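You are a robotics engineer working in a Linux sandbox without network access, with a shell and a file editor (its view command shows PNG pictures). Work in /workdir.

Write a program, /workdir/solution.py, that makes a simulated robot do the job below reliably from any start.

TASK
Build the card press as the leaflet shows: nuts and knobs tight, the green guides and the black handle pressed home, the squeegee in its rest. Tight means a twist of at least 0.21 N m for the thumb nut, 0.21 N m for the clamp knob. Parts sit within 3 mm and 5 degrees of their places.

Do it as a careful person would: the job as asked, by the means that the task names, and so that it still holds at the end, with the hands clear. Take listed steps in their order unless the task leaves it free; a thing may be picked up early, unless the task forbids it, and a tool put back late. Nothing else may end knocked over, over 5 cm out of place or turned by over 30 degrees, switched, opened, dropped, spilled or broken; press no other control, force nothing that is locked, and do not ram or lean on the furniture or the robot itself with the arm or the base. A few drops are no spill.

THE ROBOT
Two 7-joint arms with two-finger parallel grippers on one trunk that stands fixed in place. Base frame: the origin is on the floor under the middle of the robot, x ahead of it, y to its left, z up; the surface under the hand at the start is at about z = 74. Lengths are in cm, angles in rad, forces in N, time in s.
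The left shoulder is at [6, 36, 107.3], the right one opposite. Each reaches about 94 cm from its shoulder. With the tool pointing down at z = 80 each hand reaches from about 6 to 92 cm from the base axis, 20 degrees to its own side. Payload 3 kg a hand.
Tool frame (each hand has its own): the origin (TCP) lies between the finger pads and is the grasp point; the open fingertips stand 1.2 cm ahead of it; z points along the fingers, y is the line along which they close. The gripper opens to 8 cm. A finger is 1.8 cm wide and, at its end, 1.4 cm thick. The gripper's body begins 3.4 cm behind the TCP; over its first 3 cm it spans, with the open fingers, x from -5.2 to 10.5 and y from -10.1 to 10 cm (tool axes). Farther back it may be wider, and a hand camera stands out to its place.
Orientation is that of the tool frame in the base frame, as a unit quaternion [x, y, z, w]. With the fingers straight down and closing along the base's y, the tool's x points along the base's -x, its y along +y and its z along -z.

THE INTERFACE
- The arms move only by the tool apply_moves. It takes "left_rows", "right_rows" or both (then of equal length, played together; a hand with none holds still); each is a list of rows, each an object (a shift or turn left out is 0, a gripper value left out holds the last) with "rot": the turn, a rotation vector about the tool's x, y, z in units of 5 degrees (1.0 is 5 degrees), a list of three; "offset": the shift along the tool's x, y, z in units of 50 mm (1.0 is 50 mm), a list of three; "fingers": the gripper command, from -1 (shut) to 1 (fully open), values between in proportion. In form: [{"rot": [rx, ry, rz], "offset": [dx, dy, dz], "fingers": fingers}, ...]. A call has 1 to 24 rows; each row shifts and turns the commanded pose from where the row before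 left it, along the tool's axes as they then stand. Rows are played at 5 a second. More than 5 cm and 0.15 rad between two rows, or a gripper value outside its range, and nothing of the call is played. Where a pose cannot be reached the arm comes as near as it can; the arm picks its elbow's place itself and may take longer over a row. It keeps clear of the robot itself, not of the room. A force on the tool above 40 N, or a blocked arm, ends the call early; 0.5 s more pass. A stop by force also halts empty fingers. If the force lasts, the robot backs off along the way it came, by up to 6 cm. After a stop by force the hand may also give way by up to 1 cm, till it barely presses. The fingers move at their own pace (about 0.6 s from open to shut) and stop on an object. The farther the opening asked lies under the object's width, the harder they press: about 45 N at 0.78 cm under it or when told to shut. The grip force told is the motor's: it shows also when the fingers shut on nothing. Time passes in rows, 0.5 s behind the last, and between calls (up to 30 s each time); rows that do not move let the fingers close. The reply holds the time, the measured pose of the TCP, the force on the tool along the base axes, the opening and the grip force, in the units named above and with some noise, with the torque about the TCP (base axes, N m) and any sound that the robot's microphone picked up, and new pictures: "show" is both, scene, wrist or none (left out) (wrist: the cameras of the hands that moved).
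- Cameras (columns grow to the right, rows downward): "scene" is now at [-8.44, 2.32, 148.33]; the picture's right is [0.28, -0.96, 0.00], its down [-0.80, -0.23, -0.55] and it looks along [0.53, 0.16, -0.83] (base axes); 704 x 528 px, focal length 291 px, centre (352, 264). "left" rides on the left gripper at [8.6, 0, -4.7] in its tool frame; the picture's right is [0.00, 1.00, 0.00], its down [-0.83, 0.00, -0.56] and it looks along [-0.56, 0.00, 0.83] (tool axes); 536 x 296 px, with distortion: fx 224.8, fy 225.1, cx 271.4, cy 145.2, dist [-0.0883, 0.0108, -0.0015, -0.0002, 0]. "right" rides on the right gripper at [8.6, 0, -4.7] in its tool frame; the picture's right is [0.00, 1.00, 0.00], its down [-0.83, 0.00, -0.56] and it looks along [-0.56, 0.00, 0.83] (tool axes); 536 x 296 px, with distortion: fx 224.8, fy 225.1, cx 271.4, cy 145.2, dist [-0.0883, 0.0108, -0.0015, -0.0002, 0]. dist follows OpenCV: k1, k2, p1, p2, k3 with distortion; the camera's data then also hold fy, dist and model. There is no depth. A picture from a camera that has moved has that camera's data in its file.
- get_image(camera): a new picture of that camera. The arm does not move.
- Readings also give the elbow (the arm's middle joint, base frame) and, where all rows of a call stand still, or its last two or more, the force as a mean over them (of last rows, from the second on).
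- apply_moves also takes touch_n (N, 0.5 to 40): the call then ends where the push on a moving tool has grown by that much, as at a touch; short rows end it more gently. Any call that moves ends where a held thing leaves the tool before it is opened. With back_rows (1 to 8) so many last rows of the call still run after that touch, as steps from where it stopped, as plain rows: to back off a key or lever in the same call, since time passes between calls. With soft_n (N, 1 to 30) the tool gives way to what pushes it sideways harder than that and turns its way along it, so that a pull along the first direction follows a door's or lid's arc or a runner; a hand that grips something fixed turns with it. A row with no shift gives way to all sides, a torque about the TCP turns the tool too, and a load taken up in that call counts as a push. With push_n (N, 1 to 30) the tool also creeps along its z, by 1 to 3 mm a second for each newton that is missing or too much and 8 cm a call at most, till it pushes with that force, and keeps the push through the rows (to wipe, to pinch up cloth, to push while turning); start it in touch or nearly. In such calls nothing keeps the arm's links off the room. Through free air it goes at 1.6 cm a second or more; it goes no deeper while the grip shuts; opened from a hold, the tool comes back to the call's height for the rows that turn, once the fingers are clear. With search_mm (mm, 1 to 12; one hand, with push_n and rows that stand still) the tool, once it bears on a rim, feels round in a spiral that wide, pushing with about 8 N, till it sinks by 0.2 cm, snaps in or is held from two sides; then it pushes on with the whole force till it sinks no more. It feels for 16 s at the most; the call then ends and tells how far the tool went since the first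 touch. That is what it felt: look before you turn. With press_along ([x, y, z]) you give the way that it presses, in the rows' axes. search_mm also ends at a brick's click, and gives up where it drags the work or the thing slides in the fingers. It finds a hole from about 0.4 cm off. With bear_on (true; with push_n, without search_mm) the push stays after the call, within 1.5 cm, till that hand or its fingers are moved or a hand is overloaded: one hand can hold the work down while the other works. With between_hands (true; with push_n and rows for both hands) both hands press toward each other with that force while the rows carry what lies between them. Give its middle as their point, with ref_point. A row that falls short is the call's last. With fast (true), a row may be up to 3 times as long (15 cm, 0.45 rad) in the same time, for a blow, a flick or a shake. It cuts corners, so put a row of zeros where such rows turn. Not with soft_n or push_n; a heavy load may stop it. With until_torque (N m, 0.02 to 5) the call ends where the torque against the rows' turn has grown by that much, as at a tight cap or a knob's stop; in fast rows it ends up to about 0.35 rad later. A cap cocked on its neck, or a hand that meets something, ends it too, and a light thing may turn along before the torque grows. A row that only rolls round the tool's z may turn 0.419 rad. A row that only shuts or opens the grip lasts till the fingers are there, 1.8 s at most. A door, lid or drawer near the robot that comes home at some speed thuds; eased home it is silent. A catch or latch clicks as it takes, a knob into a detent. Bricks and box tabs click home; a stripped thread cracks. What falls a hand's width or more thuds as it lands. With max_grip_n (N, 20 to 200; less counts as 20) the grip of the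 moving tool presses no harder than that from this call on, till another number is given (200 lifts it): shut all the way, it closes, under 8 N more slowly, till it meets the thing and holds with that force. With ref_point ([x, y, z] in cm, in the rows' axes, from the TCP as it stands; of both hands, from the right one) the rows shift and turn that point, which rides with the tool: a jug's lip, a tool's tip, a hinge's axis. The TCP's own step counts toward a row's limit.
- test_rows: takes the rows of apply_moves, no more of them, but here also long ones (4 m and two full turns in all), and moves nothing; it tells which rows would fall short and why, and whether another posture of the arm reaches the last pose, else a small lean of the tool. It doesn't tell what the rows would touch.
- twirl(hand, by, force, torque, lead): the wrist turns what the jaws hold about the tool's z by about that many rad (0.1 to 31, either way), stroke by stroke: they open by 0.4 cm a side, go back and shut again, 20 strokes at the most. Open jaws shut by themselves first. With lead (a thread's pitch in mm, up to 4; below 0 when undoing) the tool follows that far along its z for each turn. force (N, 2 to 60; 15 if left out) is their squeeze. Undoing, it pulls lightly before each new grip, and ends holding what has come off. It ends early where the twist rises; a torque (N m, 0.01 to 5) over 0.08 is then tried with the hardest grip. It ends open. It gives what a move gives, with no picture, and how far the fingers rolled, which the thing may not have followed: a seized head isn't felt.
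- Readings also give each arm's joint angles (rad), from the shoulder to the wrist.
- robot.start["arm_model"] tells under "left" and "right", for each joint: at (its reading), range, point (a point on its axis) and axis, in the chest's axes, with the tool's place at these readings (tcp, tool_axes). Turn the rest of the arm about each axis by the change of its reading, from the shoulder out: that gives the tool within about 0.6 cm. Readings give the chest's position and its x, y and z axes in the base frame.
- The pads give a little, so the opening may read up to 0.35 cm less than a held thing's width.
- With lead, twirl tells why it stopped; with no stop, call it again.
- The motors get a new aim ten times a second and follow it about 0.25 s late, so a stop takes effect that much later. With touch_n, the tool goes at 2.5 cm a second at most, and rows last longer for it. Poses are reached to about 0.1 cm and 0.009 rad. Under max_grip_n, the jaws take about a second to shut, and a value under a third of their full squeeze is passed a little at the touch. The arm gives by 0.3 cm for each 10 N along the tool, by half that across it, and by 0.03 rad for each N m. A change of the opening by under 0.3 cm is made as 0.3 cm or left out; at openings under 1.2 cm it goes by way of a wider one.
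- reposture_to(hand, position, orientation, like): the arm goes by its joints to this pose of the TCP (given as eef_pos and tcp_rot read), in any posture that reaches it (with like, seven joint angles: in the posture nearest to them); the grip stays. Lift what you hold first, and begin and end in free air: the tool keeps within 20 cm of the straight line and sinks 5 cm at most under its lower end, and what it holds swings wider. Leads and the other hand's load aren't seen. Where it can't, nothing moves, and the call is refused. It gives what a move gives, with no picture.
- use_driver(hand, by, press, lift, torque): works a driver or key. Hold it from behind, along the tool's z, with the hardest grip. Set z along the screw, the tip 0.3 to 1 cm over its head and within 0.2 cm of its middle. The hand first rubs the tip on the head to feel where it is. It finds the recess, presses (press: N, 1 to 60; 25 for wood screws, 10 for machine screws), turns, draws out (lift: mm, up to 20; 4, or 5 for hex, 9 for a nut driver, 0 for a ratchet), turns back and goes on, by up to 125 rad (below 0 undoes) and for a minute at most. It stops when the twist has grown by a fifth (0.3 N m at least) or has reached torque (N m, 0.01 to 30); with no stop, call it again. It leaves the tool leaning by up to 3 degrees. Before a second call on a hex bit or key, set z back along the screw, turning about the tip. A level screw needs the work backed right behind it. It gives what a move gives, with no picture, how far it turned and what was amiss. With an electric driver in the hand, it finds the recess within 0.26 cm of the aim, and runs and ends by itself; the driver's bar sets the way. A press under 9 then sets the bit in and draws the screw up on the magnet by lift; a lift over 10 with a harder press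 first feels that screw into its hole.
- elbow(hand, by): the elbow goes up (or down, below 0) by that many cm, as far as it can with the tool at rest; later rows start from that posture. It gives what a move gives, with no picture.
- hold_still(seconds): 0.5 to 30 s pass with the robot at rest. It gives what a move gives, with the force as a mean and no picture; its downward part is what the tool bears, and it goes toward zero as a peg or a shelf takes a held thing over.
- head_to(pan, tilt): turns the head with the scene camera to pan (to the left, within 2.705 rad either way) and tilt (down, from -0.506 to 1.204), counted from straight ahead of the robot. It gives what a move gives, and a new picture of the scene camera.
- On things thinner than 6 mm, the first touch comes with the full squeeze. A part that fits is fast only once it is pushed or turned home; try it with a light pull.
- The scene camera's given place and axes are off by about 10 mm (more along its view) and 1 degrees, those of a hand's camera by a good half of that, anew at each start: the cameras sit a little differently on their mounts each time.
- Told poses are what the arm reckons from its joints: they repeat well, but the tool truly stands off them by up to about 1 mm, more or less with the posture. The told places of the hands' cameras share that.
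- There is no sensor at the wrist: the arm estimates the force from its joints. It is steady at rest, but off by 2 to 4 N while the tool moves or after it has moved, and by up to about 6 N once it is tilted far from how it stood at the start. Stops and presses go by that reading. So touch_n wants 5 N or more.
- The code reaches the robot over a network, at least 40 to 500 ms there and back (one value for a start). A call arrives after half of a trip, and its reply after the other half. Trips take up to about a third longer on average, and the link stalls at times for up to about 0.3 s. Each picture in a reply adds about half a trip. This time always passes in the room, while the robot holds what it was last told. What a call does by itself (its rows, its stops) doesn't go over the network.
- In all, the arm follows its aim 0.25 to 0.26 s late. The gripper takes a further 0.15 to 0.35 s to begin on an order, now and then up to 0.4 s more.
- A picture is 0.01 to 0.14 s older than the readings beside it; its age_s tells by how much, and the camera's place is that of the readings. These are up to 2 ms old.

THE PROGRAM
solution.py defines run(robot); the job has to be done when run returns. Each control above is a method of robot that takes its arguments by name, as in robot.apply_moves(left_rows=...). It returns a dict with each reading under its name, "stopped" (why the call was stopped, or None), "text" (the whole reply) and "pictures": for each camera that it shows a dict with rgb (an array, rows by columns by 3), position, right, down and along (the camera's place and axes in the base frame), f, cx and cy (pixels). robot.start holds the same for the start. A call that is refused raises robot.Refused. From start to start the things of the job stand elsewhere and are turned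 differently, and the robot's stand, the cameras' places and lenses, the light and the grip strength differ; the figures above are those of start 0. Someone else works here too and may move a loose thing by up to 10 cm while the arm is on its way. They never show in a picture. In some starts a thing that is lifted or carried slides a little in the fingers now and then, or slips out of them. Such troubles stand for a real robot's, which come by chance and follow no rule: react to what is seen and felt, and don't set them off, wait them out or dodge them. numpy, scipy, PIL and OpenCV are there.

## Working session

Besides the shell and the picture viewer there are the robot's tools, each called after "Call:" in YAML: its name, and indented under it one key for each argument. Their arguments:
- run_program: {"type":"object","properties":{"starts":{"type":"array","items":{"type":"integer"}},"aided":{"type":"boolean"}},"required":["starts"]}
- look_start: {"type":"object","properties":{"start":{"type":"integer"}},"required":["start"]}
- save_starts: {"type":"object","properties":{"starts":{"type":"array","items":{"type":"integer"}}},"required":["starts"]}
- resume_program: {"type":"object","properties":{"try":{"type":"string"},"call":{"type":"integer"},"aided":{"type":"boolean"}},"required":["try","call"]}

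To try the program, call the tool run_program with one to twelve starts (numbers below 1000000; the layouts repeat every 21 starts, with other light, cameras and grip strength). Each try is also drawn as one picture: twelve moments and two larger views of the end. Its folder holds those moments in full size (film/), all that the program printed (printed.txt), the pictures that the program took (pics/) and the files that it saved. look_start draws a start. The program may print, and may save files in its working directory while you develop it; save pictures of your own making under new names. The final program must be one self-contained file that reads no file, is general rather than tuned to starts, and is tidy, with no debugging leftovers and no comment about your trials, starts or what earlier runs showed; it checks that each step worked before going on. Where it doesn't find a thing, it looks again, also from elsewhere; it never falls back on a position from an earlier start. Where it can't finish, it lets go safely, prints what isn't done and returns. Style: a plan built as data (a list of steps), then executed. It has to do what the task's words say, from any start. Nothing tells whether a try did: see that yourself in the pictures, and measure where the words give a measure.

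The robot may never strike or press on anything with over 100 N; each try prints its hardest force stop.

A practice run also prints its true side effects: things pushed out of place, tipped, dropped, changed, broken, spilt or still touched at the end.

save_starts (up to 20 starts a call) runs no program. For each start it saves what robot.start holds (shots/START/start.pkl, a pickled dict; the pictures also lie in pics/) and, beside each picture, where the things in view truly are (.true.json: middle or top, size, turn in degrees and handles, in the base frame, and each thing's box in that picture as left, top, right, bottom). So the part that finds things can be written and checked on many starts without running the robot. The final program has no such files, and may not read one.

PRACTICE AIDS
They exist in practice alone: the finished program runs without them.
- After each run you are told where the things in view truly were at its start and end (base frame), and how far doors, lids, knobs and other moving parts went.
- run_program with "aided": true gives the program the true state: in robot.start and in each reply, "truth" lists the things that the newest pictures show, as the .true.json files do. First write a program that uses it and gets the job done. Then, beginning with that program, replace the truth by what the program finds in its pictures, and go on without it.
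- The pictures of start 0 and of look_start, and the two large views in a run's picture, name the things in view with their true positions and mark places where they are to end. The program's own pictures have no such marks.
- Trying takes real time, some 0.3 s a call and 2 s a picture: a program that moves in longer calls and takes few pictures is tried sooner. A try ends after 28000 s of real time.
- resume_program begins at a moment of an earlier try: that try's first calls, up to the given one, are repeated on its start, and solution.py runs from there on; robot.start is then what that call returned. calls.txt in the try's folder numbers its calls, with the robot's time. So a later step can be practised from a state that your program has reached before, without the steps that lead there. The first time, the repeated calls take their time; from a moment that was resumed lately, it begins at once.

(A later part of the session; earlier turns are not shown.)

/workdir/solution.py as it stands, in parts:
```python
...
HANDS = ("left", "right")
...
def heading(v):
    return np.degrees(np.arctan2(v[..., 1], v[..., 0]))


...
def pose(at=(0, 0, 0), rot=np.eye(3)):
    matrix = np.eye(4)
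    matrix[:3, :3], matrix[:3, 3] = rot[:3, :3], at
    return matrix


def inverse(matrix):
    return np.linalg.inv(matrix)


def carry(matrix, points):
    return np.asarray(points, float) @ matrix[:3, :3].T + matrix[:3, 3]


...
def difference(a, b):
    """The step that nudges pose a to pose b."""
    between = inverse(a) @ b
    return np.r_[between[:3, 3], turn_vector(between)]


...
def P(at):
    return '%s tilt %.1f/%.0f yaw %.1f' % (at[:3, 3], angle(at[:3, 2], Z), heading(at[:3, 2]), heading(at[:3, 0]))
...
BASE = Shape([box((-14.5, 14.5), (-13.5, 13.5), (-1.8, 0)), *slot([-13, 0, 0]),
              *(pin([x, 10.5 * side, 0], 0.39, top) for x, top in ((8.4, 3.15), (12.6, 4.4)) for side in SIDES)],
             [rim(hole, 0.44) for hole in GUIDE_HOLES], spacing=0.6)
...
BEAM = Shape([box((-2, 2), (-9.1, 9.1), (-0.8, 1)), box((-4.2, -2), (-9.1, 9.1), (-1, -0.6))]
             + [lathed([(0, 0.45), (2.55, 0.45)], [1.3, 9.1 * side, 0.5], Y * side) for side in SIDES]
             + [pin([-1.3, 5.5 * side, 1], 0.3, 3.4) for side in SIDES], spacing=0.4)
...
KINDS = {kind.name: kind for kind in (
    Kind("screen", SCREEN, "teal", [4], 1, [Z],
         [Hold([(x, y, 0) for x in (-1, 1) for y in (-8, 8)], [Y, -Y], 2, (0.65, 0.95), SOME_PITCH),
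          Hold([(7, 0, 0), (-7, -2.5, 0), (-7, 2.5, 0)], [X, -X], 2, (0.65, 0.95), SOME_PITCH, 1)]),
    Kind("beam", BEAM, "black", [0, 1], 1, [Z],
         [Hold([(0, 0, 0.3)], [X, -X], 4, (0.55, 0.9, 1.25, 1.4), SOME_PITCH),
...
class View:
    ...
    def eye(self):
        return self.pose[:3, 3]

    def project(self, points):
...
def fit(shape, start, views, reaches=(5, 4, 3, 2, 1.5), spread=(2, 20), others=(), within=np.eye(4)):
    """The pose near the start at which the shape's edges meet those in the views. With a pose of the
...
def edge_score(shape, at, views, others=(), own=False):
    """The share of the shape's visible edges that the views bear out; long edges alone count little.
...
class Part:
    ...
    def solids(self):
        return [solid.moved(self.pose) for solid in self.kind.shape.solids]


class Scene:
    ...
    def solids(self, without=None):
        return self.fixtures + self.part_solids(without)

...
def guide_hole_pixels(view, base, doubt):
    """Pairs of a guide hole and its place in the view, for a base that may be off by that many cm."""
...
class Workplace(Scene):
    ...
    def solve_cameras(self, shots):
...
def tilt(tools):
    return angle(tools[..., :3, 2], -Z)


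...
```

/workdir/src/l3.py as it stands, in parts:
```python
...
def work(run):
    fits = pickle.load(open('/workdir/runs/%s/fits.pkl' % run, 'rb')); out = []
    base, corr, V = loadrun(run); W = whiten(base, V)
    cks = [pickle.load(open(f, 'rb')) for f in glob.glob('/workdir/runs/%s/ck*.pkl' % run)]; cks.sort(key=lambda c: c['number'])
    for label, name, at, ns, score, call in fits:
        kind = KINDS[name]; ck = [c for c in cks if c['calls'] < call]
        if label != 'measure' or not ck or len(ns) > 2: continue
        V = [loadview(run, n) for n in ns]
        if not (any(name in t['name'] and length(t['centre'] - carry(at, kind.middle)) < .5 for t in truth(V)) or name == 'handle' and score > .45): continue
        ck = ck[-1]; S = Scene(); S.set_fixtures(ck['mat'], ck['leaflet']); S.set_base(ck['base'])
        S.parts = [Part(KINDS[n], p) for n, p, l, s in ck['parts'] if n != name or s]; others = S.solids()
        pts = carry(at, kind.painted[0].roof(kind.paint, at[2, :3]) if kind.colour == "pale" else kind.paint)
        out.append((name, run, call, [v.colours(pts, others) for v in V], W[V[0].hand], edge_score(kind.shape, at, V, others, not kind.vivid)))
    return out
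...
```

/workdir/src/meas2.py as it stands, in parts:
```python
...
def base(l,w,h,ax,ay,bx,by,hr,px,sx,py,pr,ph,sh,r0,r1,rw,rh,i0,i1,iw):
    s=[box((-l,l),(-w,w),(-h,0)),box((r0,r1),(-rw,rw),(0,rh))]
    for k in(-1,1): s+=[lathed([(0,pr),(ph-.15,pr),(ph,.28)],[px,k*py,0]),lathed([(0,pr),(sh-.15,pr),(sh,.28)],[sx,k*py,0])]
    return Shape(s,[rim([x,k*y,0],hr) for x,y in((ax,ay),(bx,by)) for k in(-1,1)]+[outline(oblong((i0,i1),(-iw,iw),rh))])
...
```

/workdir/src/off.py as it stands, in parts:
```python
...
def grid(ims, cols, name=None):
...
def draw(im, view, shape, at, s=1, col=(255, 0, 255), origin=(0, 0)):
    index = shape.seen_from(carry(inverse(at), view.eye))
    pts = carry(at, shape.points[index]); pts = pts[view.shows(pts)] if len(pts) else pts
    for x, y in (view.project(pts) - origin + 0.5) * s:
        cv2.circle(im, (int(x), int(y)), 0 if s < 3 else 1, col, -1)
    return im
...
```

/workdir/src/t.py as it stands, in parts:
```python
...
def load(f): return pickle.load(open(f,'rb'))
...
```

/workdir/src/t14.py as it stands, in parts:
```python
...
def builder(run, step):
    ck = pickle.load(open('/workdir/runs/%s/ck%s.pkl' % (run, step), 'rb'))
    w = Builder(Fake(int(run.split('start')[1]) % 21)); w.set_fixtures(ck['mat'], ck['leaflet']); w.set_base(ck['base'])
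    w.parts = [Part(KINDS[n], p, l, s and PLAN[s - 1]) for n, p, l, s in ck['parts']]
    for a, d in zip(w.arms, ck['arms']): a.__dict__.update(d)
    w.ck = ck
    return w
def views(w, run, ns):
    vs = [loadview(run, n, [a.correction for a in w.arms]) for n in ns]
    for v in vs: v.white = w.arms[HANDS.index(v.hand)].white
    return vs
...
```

View /workdir/v/a.png

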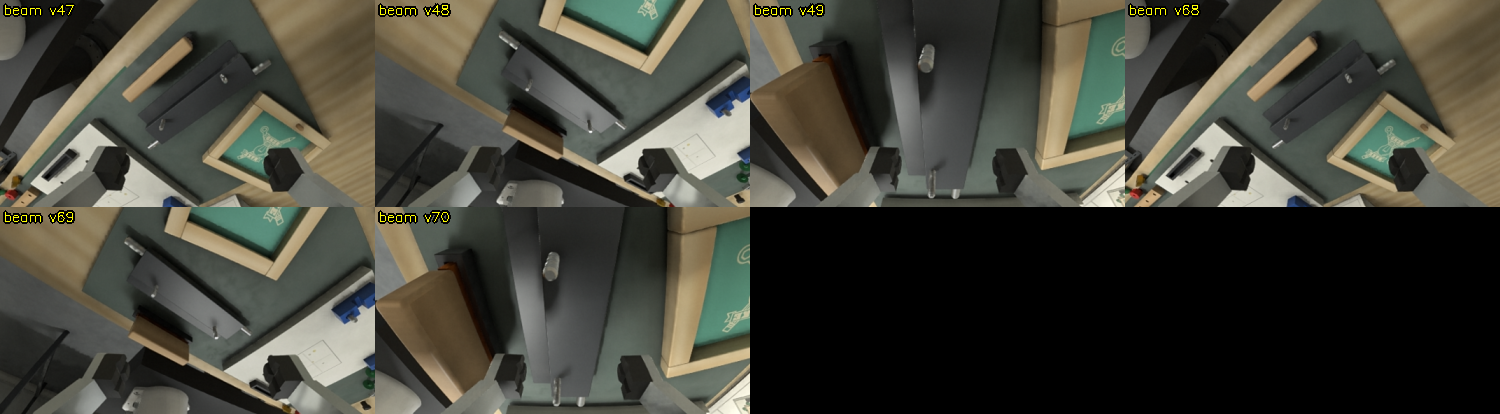

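```bash
cd /workdir/src; export OMP_NUM_THREADS=1 OPENBLAS_NUM_THREADS=1; cat > t30.py <<'E'
from t14 import *
import solution; solution.dbg = lambda *a: 0
run='031_start346'
w=builder(run,2); print([difference(np.eye(4),a.correction) for a in w.arms], w.base[:3,3])
V=views(w,run,[47,48,49]); kind=KINDS['beam']
at=[f for f in pickle.load(open('/workdir/runs/%s/fits.pkl'%run,'rb')) if f[5]==120][0][2]
true=pose([37.6,52,75.89])
w.parts=[p for p in w.parts if p.kind is not kind]; others=w.solids()
for nm,a in (('fit',at),('true',true)):
    print(nm,[round(edge_score(BEAM,a,[v],others),2) for v in V])
    for v in V:
        f=fit(BEAM,a,[v],(10,7,5,3,2,1.5),(2,2,.01,.01,.01,20),others); print('  ',v.n,f[:3,3],round(edge_score(BEAM,f,[v],others),2))
    f=fit(BEAM,a,V,(10,7,5,3,2,1.5),(2,2,2,.01,.01,20),others); print('  all',f[:3,3],[round(edge_score(BEAM,f,[v],others),2) for v in V])
ims=[]
for v in V:
    im=cv2.resize(v.raw,None,fx=1.5,fy=1.5,interpolation=cv2.INTER_CUBIC); draw(im,v,BEAM,at,1.5); draw(im,v,BEAM,true,1.5,(0,255,0)); ims.append(im)
grid(ims,2,'a')
E
python3 t30.py; grep -h "calibrated" ../runs/031_start346/log.txt | tail -1 | sed 's/.*\] \[0\./[0./'; for r in ../runs/0{20,26,31}_*; do echo -n "${r:8} "; grep "measure beam" $r/log.txt | sed -n 2p | cut -c1-100; done
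```

```text
[array([-0.45,  0.65,  1.07, -0.67, -0.47, -0.75]), array([ 0.09, -0.32,  0.17, -0.21, -0.64, -0.56])] [43.36 22.94 76.89]
fit [np.float64(0.61), np.float64(0.59), np.float64(0.1)]
   47 [37.38 52.3  75.95] 0.61
   48 [37.37 52.37 75.95] 0.61
   49 [37.79 52.17 75.96] 0.53
  all [37.37 52.31 75.95] [np.float64(0.61), np.float64(0.59), np.float64(0.1)]
true [np.float64(0.18), np.float64(0.16), np.float64(0.26)]
   47 [37.4  52.3  75.89] 0.61
   48 [37.34 52.36 75.89] 0.61
   49 [37.76 52.08 75.89] 0.52
  all [37.41 52.31 75.97] [np.float64(0.57), np.float64(0.56), np.float64(0.11)]
[0.81, 0.79, 0.9, 0.88, 0.61, 0.54, 0.82, 0.86, 0.93, 0.72, 0.82, 0.83, 0.79, 0.85, 0.79, 0.84, 0.8, 0.86, 0.81, 0.79, 0.81, 0.9, 0.83, 0.57, 0.84, 0.92, 0.67, 0.73, 0.84, 0.67] [-0.45  0.65  1.07 -0.67 -0.47 -0.75] [ 0.09 -0.32  0.17 -0.21 -0.64 -0.56]
020_start21 [120 281 565] measure beam 0.54 [0.48 0.51] [42.49 52.04 75.82] tilt 0.0/-113 yaw -0.1 moved [-0.03 
020_start22 [169 328 617] measure beam 0.54 [0.51 0.45 0.55] [42.57 42.01 75.86] tilt 0.0/153 yaw -0.1 moved [ 0
020_start23 [118 298 568] measure beam 0.6 [0.53 0.44 0.67] [37.62 41.97 75.87] tilt 0.0/-175 yaw -0.0 moved [ 0
020_start24 [159 361 609] measure beam 0.59 [0.56 0.43 0.63] [42.59 41.98 75.85] tilt 0.0/151 yaw -0.1 moved [ 0
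020_start25 [115 261 546] measure beam 0.67 [0.58 0.65 0.64] [50.98 57.26 75.77] tilt 0.0/-94 yaw -176.6 moved [
020_start26 [115 237 540] measure beam 0.38 [0.66 0.14 0.32] [42.56 51.97 75.8 ] tilt 0.0/-172 yaw -0.1 moved [ 
020_start27 [121 241 558] measure beam 0.61 [0.57 0.49 0.66] [37.6  47.03 75.88] tilt 0.0/179 yaw -0.1 moved [ 0
020_start28 [117 255 545] measure beam 0.62 [0.58 0.56 0.61] [42.71 52.04 75.74] tilt 0.0/165 yaw -0.2 moved [ 0
020_start29 [135 312 604] measure beam 0.6 [0.5  0.6  0.59] [63.47 52.97 75.85] tilt 0.0/171 yaw 171.1 moved [-0
020_start30 [118 260 549] measure beam 0.54 [0.49 0.44 0.56] [37.65 51.98 75.88] tilt 0.0/164 yaw -0.1 moved [ 0
026_start104 [162 323 636] measure beam 0.62 [0.68 0.45 0.6 ] [55.66 51.61 75.82] tilt 0.0/-161 yaw -19.1 moved [
026_start111 [249 611 862] measure beam 0.54 [0.5  0.42 0.6 ] [37.56 47.03 75.81] tilt 0.0/-114 yaw -0.0 moved [ 
026_start124 [113 228 587] measure beam 0.64 [0.64 0.51 0.65] [47.7  56.95 75.86] tilt 0.0/157 yaw -0.1 moved [ 0
026_start137 [118 259 614] measure beam 0.53 [0.5  0.49] [42.52 52.01 75.85] tilt 0.0/-110 yaw -0.0 moved [ 0.02 
026_start157 [118 262 619] measure beam 0.62 [0.54 0.56 0.65] [37.58 52.01 75.83] tilt 0.0/157 yaw -0.1 moved [ 0
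026_start169 [118 254 597] measure beam 0.52 [0.55 0.35 0.49] [42.59 41.95 75.86] tilt 0.0/139 yaw 0.1 moved [ 0.
026_start181 [120 271 619] measure beam 0.64 [0.52 0.7  0.56] [42.57 56.93 75.88] tilt 0.0/162 yaw 0.0 moved [ 0.
026_start184 [118 276 610] measure beam 0.6 [0.6  0.5  0.57] [52.51 42.   75.89] tilt 0.0/114 yaw -0.1 moved [ 0.
026_start189 [157 350 659] measure beam 0.66 [0.64 0.48 0.64] [42.63 52.   75.79] tilt 0.0/172 yaw -0.1 moved [ 0
026_start26 [116 240 589] measure beam 0.62 [0.68 0.31 0.61] [42.6  51.97 75.82] tilt 0.0/-173 yaw -0.1 moved [ 
031_start317 [116 238 564] measure beam 0.5 [0.4  0.41 0.55] [37.63 41.98 75.85] tilt 0.0/173 yaw -0.0 moved [0.0
031_start336 [117 240 548] measure beam 0.58 [0.57 0.51] [42.52 52.03 75.85] tilt 0.0/-118 yaw -0.1 moved [ 0.01 
031_start337 [115 237 541] measure beam 0.56 [0.56 0.25 0.52] [42.66 42.02 75.82] tilt 0.0/-100 yaw -0.1 moved [ 
031_start340 [115 238 555] measure beam 0.61 [0.56 0.59 0.53] [50.99 57.28 75.84] tilt 0.0/-158 yaw -176.6 moved 
031_start342 [166 362 647] measure beam 0.58 [0.52 0.47 0.65] [37.61 46.99 75.87] tilt 0.0/155 yaw -0.0 moved [ 0
031_start346 [120 299 608] measure beam 0.5 [0.61 0.59 0.1 ] [37.37 52.31 75.95] tilt 0.0/55 yaw 0.1 moved [ 0.  
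031_start347 [115 243 530] measure beam 0.64 [0.67 0.51 0.63] [42.59 51.97 75.83] tilt 0.0/144 yaw -0.1 moved [ 0
031_start349 [119 264 549] measure beam 0.65 [0.69 0.51 0.63] [42.58 56.99 75.81] tilt 0.0/-136 yaw -0.1 moved [ 
031_start352 [169 328 604] measure beam 0.58 [0.53 0.38 0.56] [52.69 42.   75.84] tilt 0.0/158 yaw -0.1 moved [ 0
031_start355 [114 229 523] measure beam 0.64 [0.68 0.49 0.62] [47.57 56.99 75.8 ] tilt 0.0/157 yaw -0.1 moved [ 0
```

View /workdir/v/a.png

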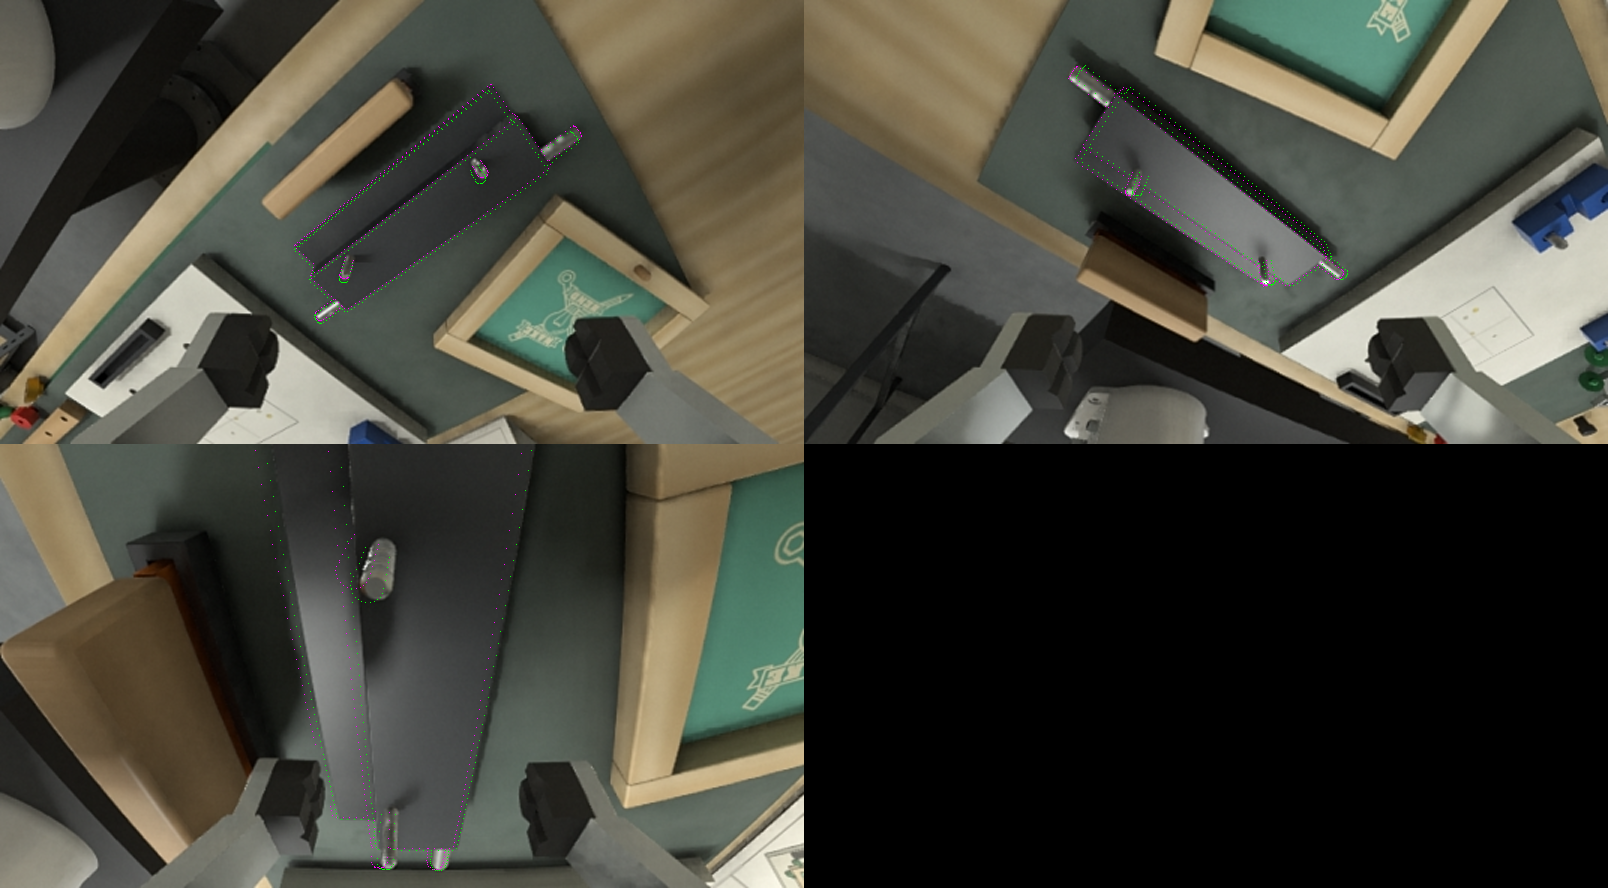

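```bash
cd /workdir/src; export OMP_NUM_THREADS=1 OPENBLAS_NUM_THREADS=1; cat > t31.py <<'E'
from t14 import *
import solution; solution.dbg = lambda *a: 0
run=sys.argv[1]
w=builder(run,0); print([difference(np.eye(4),a.correction) for a in w.arms], P(w.base))
V=views(w,run,range(1,31))
shots=[(w.arms[HANDS.index(v.hand)],v,guide_hole_pixels(v,w.base,4.5 if v.n<13 else .6)) for v in V]
def rep():
    print([difference(np.eye(4),a.correction) for a in w.arms], P(w.base))
    print('  ',np.array([edge_score(BASE,w.base,[v]) for v in V[:12]]))
rep()
for _,v,h in shots[:6]: print(v.n,v.tool[:3,3],'yaw %.0f tilt %.0f'%(heading(-v.tool[:3,0]),tilt(v.tool)),np.array([v.project(carry(w.base,a))-p for a,p in h]).ravel().round(1), 'mount', difference(V[-1].mount if V[-1].hand==v.hand else v.mount, inverse(v.tool)@v.told))
for k in range(2): w.solve_cameras(shots); rep()
ims=[]
for v in V[:6]:
    im=cv2.resize(v.raw,None,fx=1.5,fy=1.5,interpolation=cv2.INTER_CUBIC); draw(im,v,BASE,w.base,1.5); ims.append(im)
grid(ims,2,'a')
E
python3 t31.py 031_start346; for r in ../runs/0{20,26,31}_*; do echo -n "${r:8} "; grep -h "calibrated" $r/log.txt | tail -1 | sed 's/.*0\] \[\(0\.[0-9]*,\)/[\1/; s/^\(\([^,]*,\)\{12\}\)[^]]*\]/\1/'; done
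```

```text
[array([-0.45,  0.65,  1.07, -0.67, -0.47, -0.75]), array([ 0.09, -0.32,  0.17, -0.21, -0.64, -0.56])] [43.47 23.06 76.9 ] tilt 0.0/-75 yaw 0.0
[array([-0.45,  0.65,  1.07, -0.67, -0.47, -0.75]), array([ 0.09, -0.32,  0.17, -0.21, -0.64, -0.56])] [43.47 23.06 76.9 ] tilt 0.0/-75 yaw 0.0
   [0.   0.68 0.81 0.79 0.9  0.88 0.61 0.54 0.82 0.86 0.93 0.72]
1 [ 57.37 -29.59 102.77] yaw 0 tilt 0 [] mount [ 0.  0.  0. -0.  0.  0.]
2 [33.77 23.66 96.19] yaw -0 tilt 10 [-0.1 -0.2 -0.1 -0.2 -0.4 -0.  -0.3  0.1] mount [-0.    0.02 -0.01 -0.01 -0.01  0.04]
3 [35.98 23.49 95.26] yaw -0 tilt 10 [ 0.1 -0.3 -0.  -0.2 -0.2 -0.2 -0.2 -0.1] mount [-0.01  0.03 -0.01  0.01  0.    0.01]
4 [37.47 24.53 89.78] yaw 40 tilt 20 [0.7 0.2 0.6 0.5 0.5 0.5 0.1 0.7] mount [-0.01  0.01 -0.01 -0.01  0.01  0.01]
5 [40.86 23.58 90.31] yaw 0 tilt 30 [ 0.3  0.2  0.4  0.1  0.1  0.  -0.   0.1] mount [-0.    0.01 -0.01 -0.01  0.    0.01]
6 [36.55 22.66 88.85] yaw -40 tilt 20 [0.4 0.2 0.3 0.2 0.2 0.1 0.1 0.4] mount [-0.    0.   -0.01 -0.01 -0.01  0.  ]
[array([-0.45,  0.66,  1.06, -0.65, -0.47, -0.75]), array([ 0.09, -0.31,  0.16, -0.21, -0.64, -0.56])] [43.47 23.06 76.92] tilt 0.0/-88 yaw 0.0
   [0.   0.72 0.83 0.78 0.9  0.88 0.61 0.56 0.81 0.86 0.93 0.72]
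[array([-0.45,  0.66,  1.06, -0.65, -0.47, -0.75]), array([ 0.09, -0.31,  0.16, -0.21, -0.64, -0.56])] [43.47 23.06 76.92] tilt 0.0/-96 yaw 0.0
   [0.   0.72 0.83 0.78 0.9  0.88 0.61 0.56 0.81 0.86 0.93 0.72]
020_start21 [0.69, 0.77, 0.81, 0.71, 0.73, 0.8, 0.81, 0.83, 0.93, 0.76, 0.85, 0.81, [-0.5   0.06  1.39  0.07 -0.18 -0.44] [ 0.31 -0.39 -0.94 -0.65  0.02  0.22]
020_start22 [0.7, 0.8, 0.87, 0.83, 0.83, 0.75, 0.78, 0.76, 0.87, 0.72, 0.66, 0.69, [-0.4   0.27  0.41  0.34  0.03  0.11] [-0.56  0.04 -0.79 -0.08  0.12 -0.02]
020_start23 [0.85, 0.75, 0.92, 0.82, 0.77, 0.82, 0.78, 0.78, 0.9, 0.77, 0.77, 0.74, [ 0.08 -0.02  0.71 -0.22  0.14  0.04] [ 0.54 -0.16  1.33  0.13  0.64 -0.68]
020_start24 [0.84, 0.84, 0.9, 0.81, 0.89, 0.88, 0.84, 0.89, 0.92, 0.72, 0.87, 0.86, [-0.07  0.53 -0.34 -0.46 -0.07 -0.92] [ 0.19  0.18  0.79 -0.55 -0.27 -0.32]
020_start25 [0.82, 0.82, 0.91, 0.77, 0.87, 0.72, 0.86, 0.84, 0.85, 0.79, 0.82, 0.77, [-0.26 -0.12  0.71 -0.36  0.34  0.19] [ 0.09 -0.16  0.38  0.3   0.29 -0.03]
020_start26 [0.61, 0.76, 0.78, 0.69, 0.77, 0.73, 0.72, 0.8, 0.87, 0.7, 0.76, 0.79, [-0.46 -0.25 -0.17  0.68 -0.05  0.04] [ 0.2  -0.62 -0.22  0.06  0.26 -0.03]
020_start27 [0.84, 0.82, 0.93, 0.83, 0.87, 0.86, 0.78, 0.81, 0.89, 0.82, 0.81, 0.85, [ 0.3   0.02 -1.95 -0.37 -0.36 -0.44] [-0.1   0.57  0.19  0.06  0.17 -0.53]
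020_start28 [0.74, 0.74, 0.91, 0.5, 0.82, 0.5, 0.79, 0.69, 0.9, 0.75, 0.5, 0.56, [-0.47  0.12  0.34  0.65 -0.3   0.2 ] [ 0.32 -0.14  1.3   0.07  1.04  0.23]
020_start29 [0.82, 0.8, 0.9, 0.68, 0.85, 0.88, 0.79, 0.76, 0.8, 0.7, 0.82, 0.72, [-0.48  0.45 -0.05 -0.37  0.12 -0.34] [-0.06  0.19 -0.24 -0.17 -0.17 -0.1 ]
020_start30 [0.78, 0.79, 0.88, 0.82, 0.81, 0.75, 0.67, 0.76, 0.84, 0.72, 0.75, 0.77, [-0.49 -0.    0.46  0.33 -0.06  0.19] [ 0.    0.48 -0.49 -0.07  0.74 -0.19]
026_start104 [0.76, 0.88, 0.87, 0.75, 0.84, 0.83, 0.75, 0.84, 0.83, 0.72, 0.79, 0.82, [-0.25 -0.01  0.74  0.66 -0.02  0.51] [ 0.75  0.55 -0.33 -0.15  0.16 -0.73]
026_start111 [0.81, 0.82, 0.87, 0.83, 0.79, 0.82, 0.76, 0.74, 0.88, 0.7, 0.7, 0.65, [-0.35 -0.09  0.06  0.7   0.18 -0.01] [-0.3  -0.85 -1.24  0.05  0.55 -0.14]
026_start124 [0.81, 0.81, 0.92, 0.8, 0.79, 0.86, 0.81, 0.84, 0.91, 0.78, 0.73, 0.78, [ 0.13  0.18  0.13  0.39 -0.59 -0.28] [-0.21 -0.28  0.36  0.18 -0.3  -0.12]
026_start137 [0.71, 0.72, 0.83, 0.7, 0.73, 0.76, 0.68, 0.75, 0.86, 0.7, 0.74, 0.76, [ 0.08 -0.15 -0.71 -0.4  -0.33 -0.03] [ 0.   -0.26 -0.8   0.03  0.24  0.07]
026_start157 [0.89, 0.85, 0.92, 0.89, 0.78, 0.86, 0.77, 0.83, 0.9, 0.67, 0.84, 0.76, [ 1.18  0.48  0.06  0.4  -0.18  0.16] [ 0.5  -0.23 -0.1   0.15  0.19  0.25]
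026_start169 [0.68, 0.62, 0.77, 0.66, 0.59, 0.61, 0.76, 0.81, 0.91, 0.72, 0.86, 0.79, [ 0.09  0.04  0.56 -0.27  0.03  1.  ] [ 0.1  -0.24 -0.2   0.38 -0.01  0.32]
026_start181 [0.79, 0.64, 0.91, 0.64, 0.78, 0.69, 0.76, 0.77, 0.84, 0.79, 0.79, 0.73, [0.28 0.25 1.23 0.16 0.49 0.35] [ 0.47  0.87  0.33 -0.27 -0.18 -0.36]
026_start184 [0.78, 0.81, 0.87, 0.68, 0.84, 0.69, 0.75, 0.66, 0.91, 0.58, 0.73, 0.67, [-0.95  0.06  0.36 -0.06  0.08 -0.13] [-0.16 -0.29 -0.95 -0.07  0.67  0.14]
026_start189 [0.82, 0.79, 0.9, 0.83, 0.84, 0.71, 0.75, 0.75, 0.89, 0.67, 0.77, 0.72, [-0.5   0.44  0.37 -0.45 -0.02 -0.12] [-0.1  -0.35 -0.37 -0.51  0.47 -0.22]
026_start26 [0.61, 0.78, 0.79, 0.69, 0.77, 0.73, 0.72, 0.78, 0.83, 0.69, 0.76, 0.76, [-0.45 -0.24 -0.17  0.7  -0.08  0.01] [ 0.2  -0.61 -0.23  0.05  0.25 -0.05]
031_start317 [0.76, 0.72, 0.85, 0.82, 0.75, 0.79, 0.71, 0.81, 0.9, 0.79, 0.75, 0.81, [ 0.51 -0.43  0.29  0.19 -0.28 -0.38] [ 0.11  0.34 -0.23  0.03  0.06  0.12]
031_start336 [0.7, 0.78, 0.86, 0.75, 0.7, 0.82, 0.78, 0.83, 0.86, 0.73, 0.78, 0.74, [0.05 0.34 1.67 0.43 0.03 0.34] [-0.06 -0.38 -0.46  0.04  0.11 -0.09]
031_start337 [0.8, 0.8, 0.89, 0.82, 0.75, 0.86, 0.79, 0.81, 0.88, 0.77, 0.85, 0.85, [ 0.19  0.22  0.47 -0.14 -0.11  0.13] [ 0.5   0.51  0.11 -0.18  0.36 -0.4 ]
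031_start340 [0.81, 0.7, 0.89, 0.76, 0.82, 0.7, 0.82, 0.8, 0.89, 0.73, 0.66, 0.77, [-0.57  0.49  0.47  0.03 -0.23  0.17] [-0.39 -0.34 -0.54  0.31 -0.61  0.11]
031_start342 [0.83, 0.83, 0.9, 0.87, 0.88, 0.85, 0.8, 0.8, 0.89, 0.8, 0.87, 0.84, [ 0.02  0.55 -0.38 -0.17  0.29 -0.03] [-0.66  0.93 -0.62 -0.49  0.25 -0.04]
031_start346 [0.81, 0.79, 0.9, 0.88, 0.61, 0.54, 0.82, 0.86, 0.93, 0.72, 0.82, 0.83, [-0.45  0.65  1.07 -0.67 -0.47 -0.75] [ 0.09 -0.32  0.17 -0.21 -0.64 -0.56]
031_start347 [0.84, 0.81, 0.9, 0.86, 0.84, 0.87, 0.82, 0.79, 0.88, 0.78, 0.84, 0.81, [ 0.34  0.49  0.33 -0.29  0.12  0.25] [ 0.3   0.04 -0.78 -0.17  0.24  0.67]
031_start349 [0.84, 0.84, 0.88, 0.78, 0.88, 0.89, 0.76, 0.84, 0.9, 0.78, 0.85, 0.85, [-0.25  0.35  0.77 -0.23  0.02  0.16] [ 0.42  0.07 -1.   -0.21  0.19 -0.09]
031_start352 [0.77, 0.66, 0.78, 0.7, 0.7, 0.46, 0.84, 0.85, 0.9, 0.74, 0.81, 0.76, [-0.14 -0.55  0.1  -0.01 -0.06 -0.38] [-0.11  0.05 -0.38  0.07  0.03  0.09]
031_start355 [0.81, 0.85, 0.92, 0.83, 0.81, 0.82, 0.74, 0.8, 0.85, 0.71, 0.66, 0.69, [-0.06  0.07  1.62  0.33  0.09 -0.  ] [-0.58  0.27 -0.51 -0.39 -0.12 -0.71]
```

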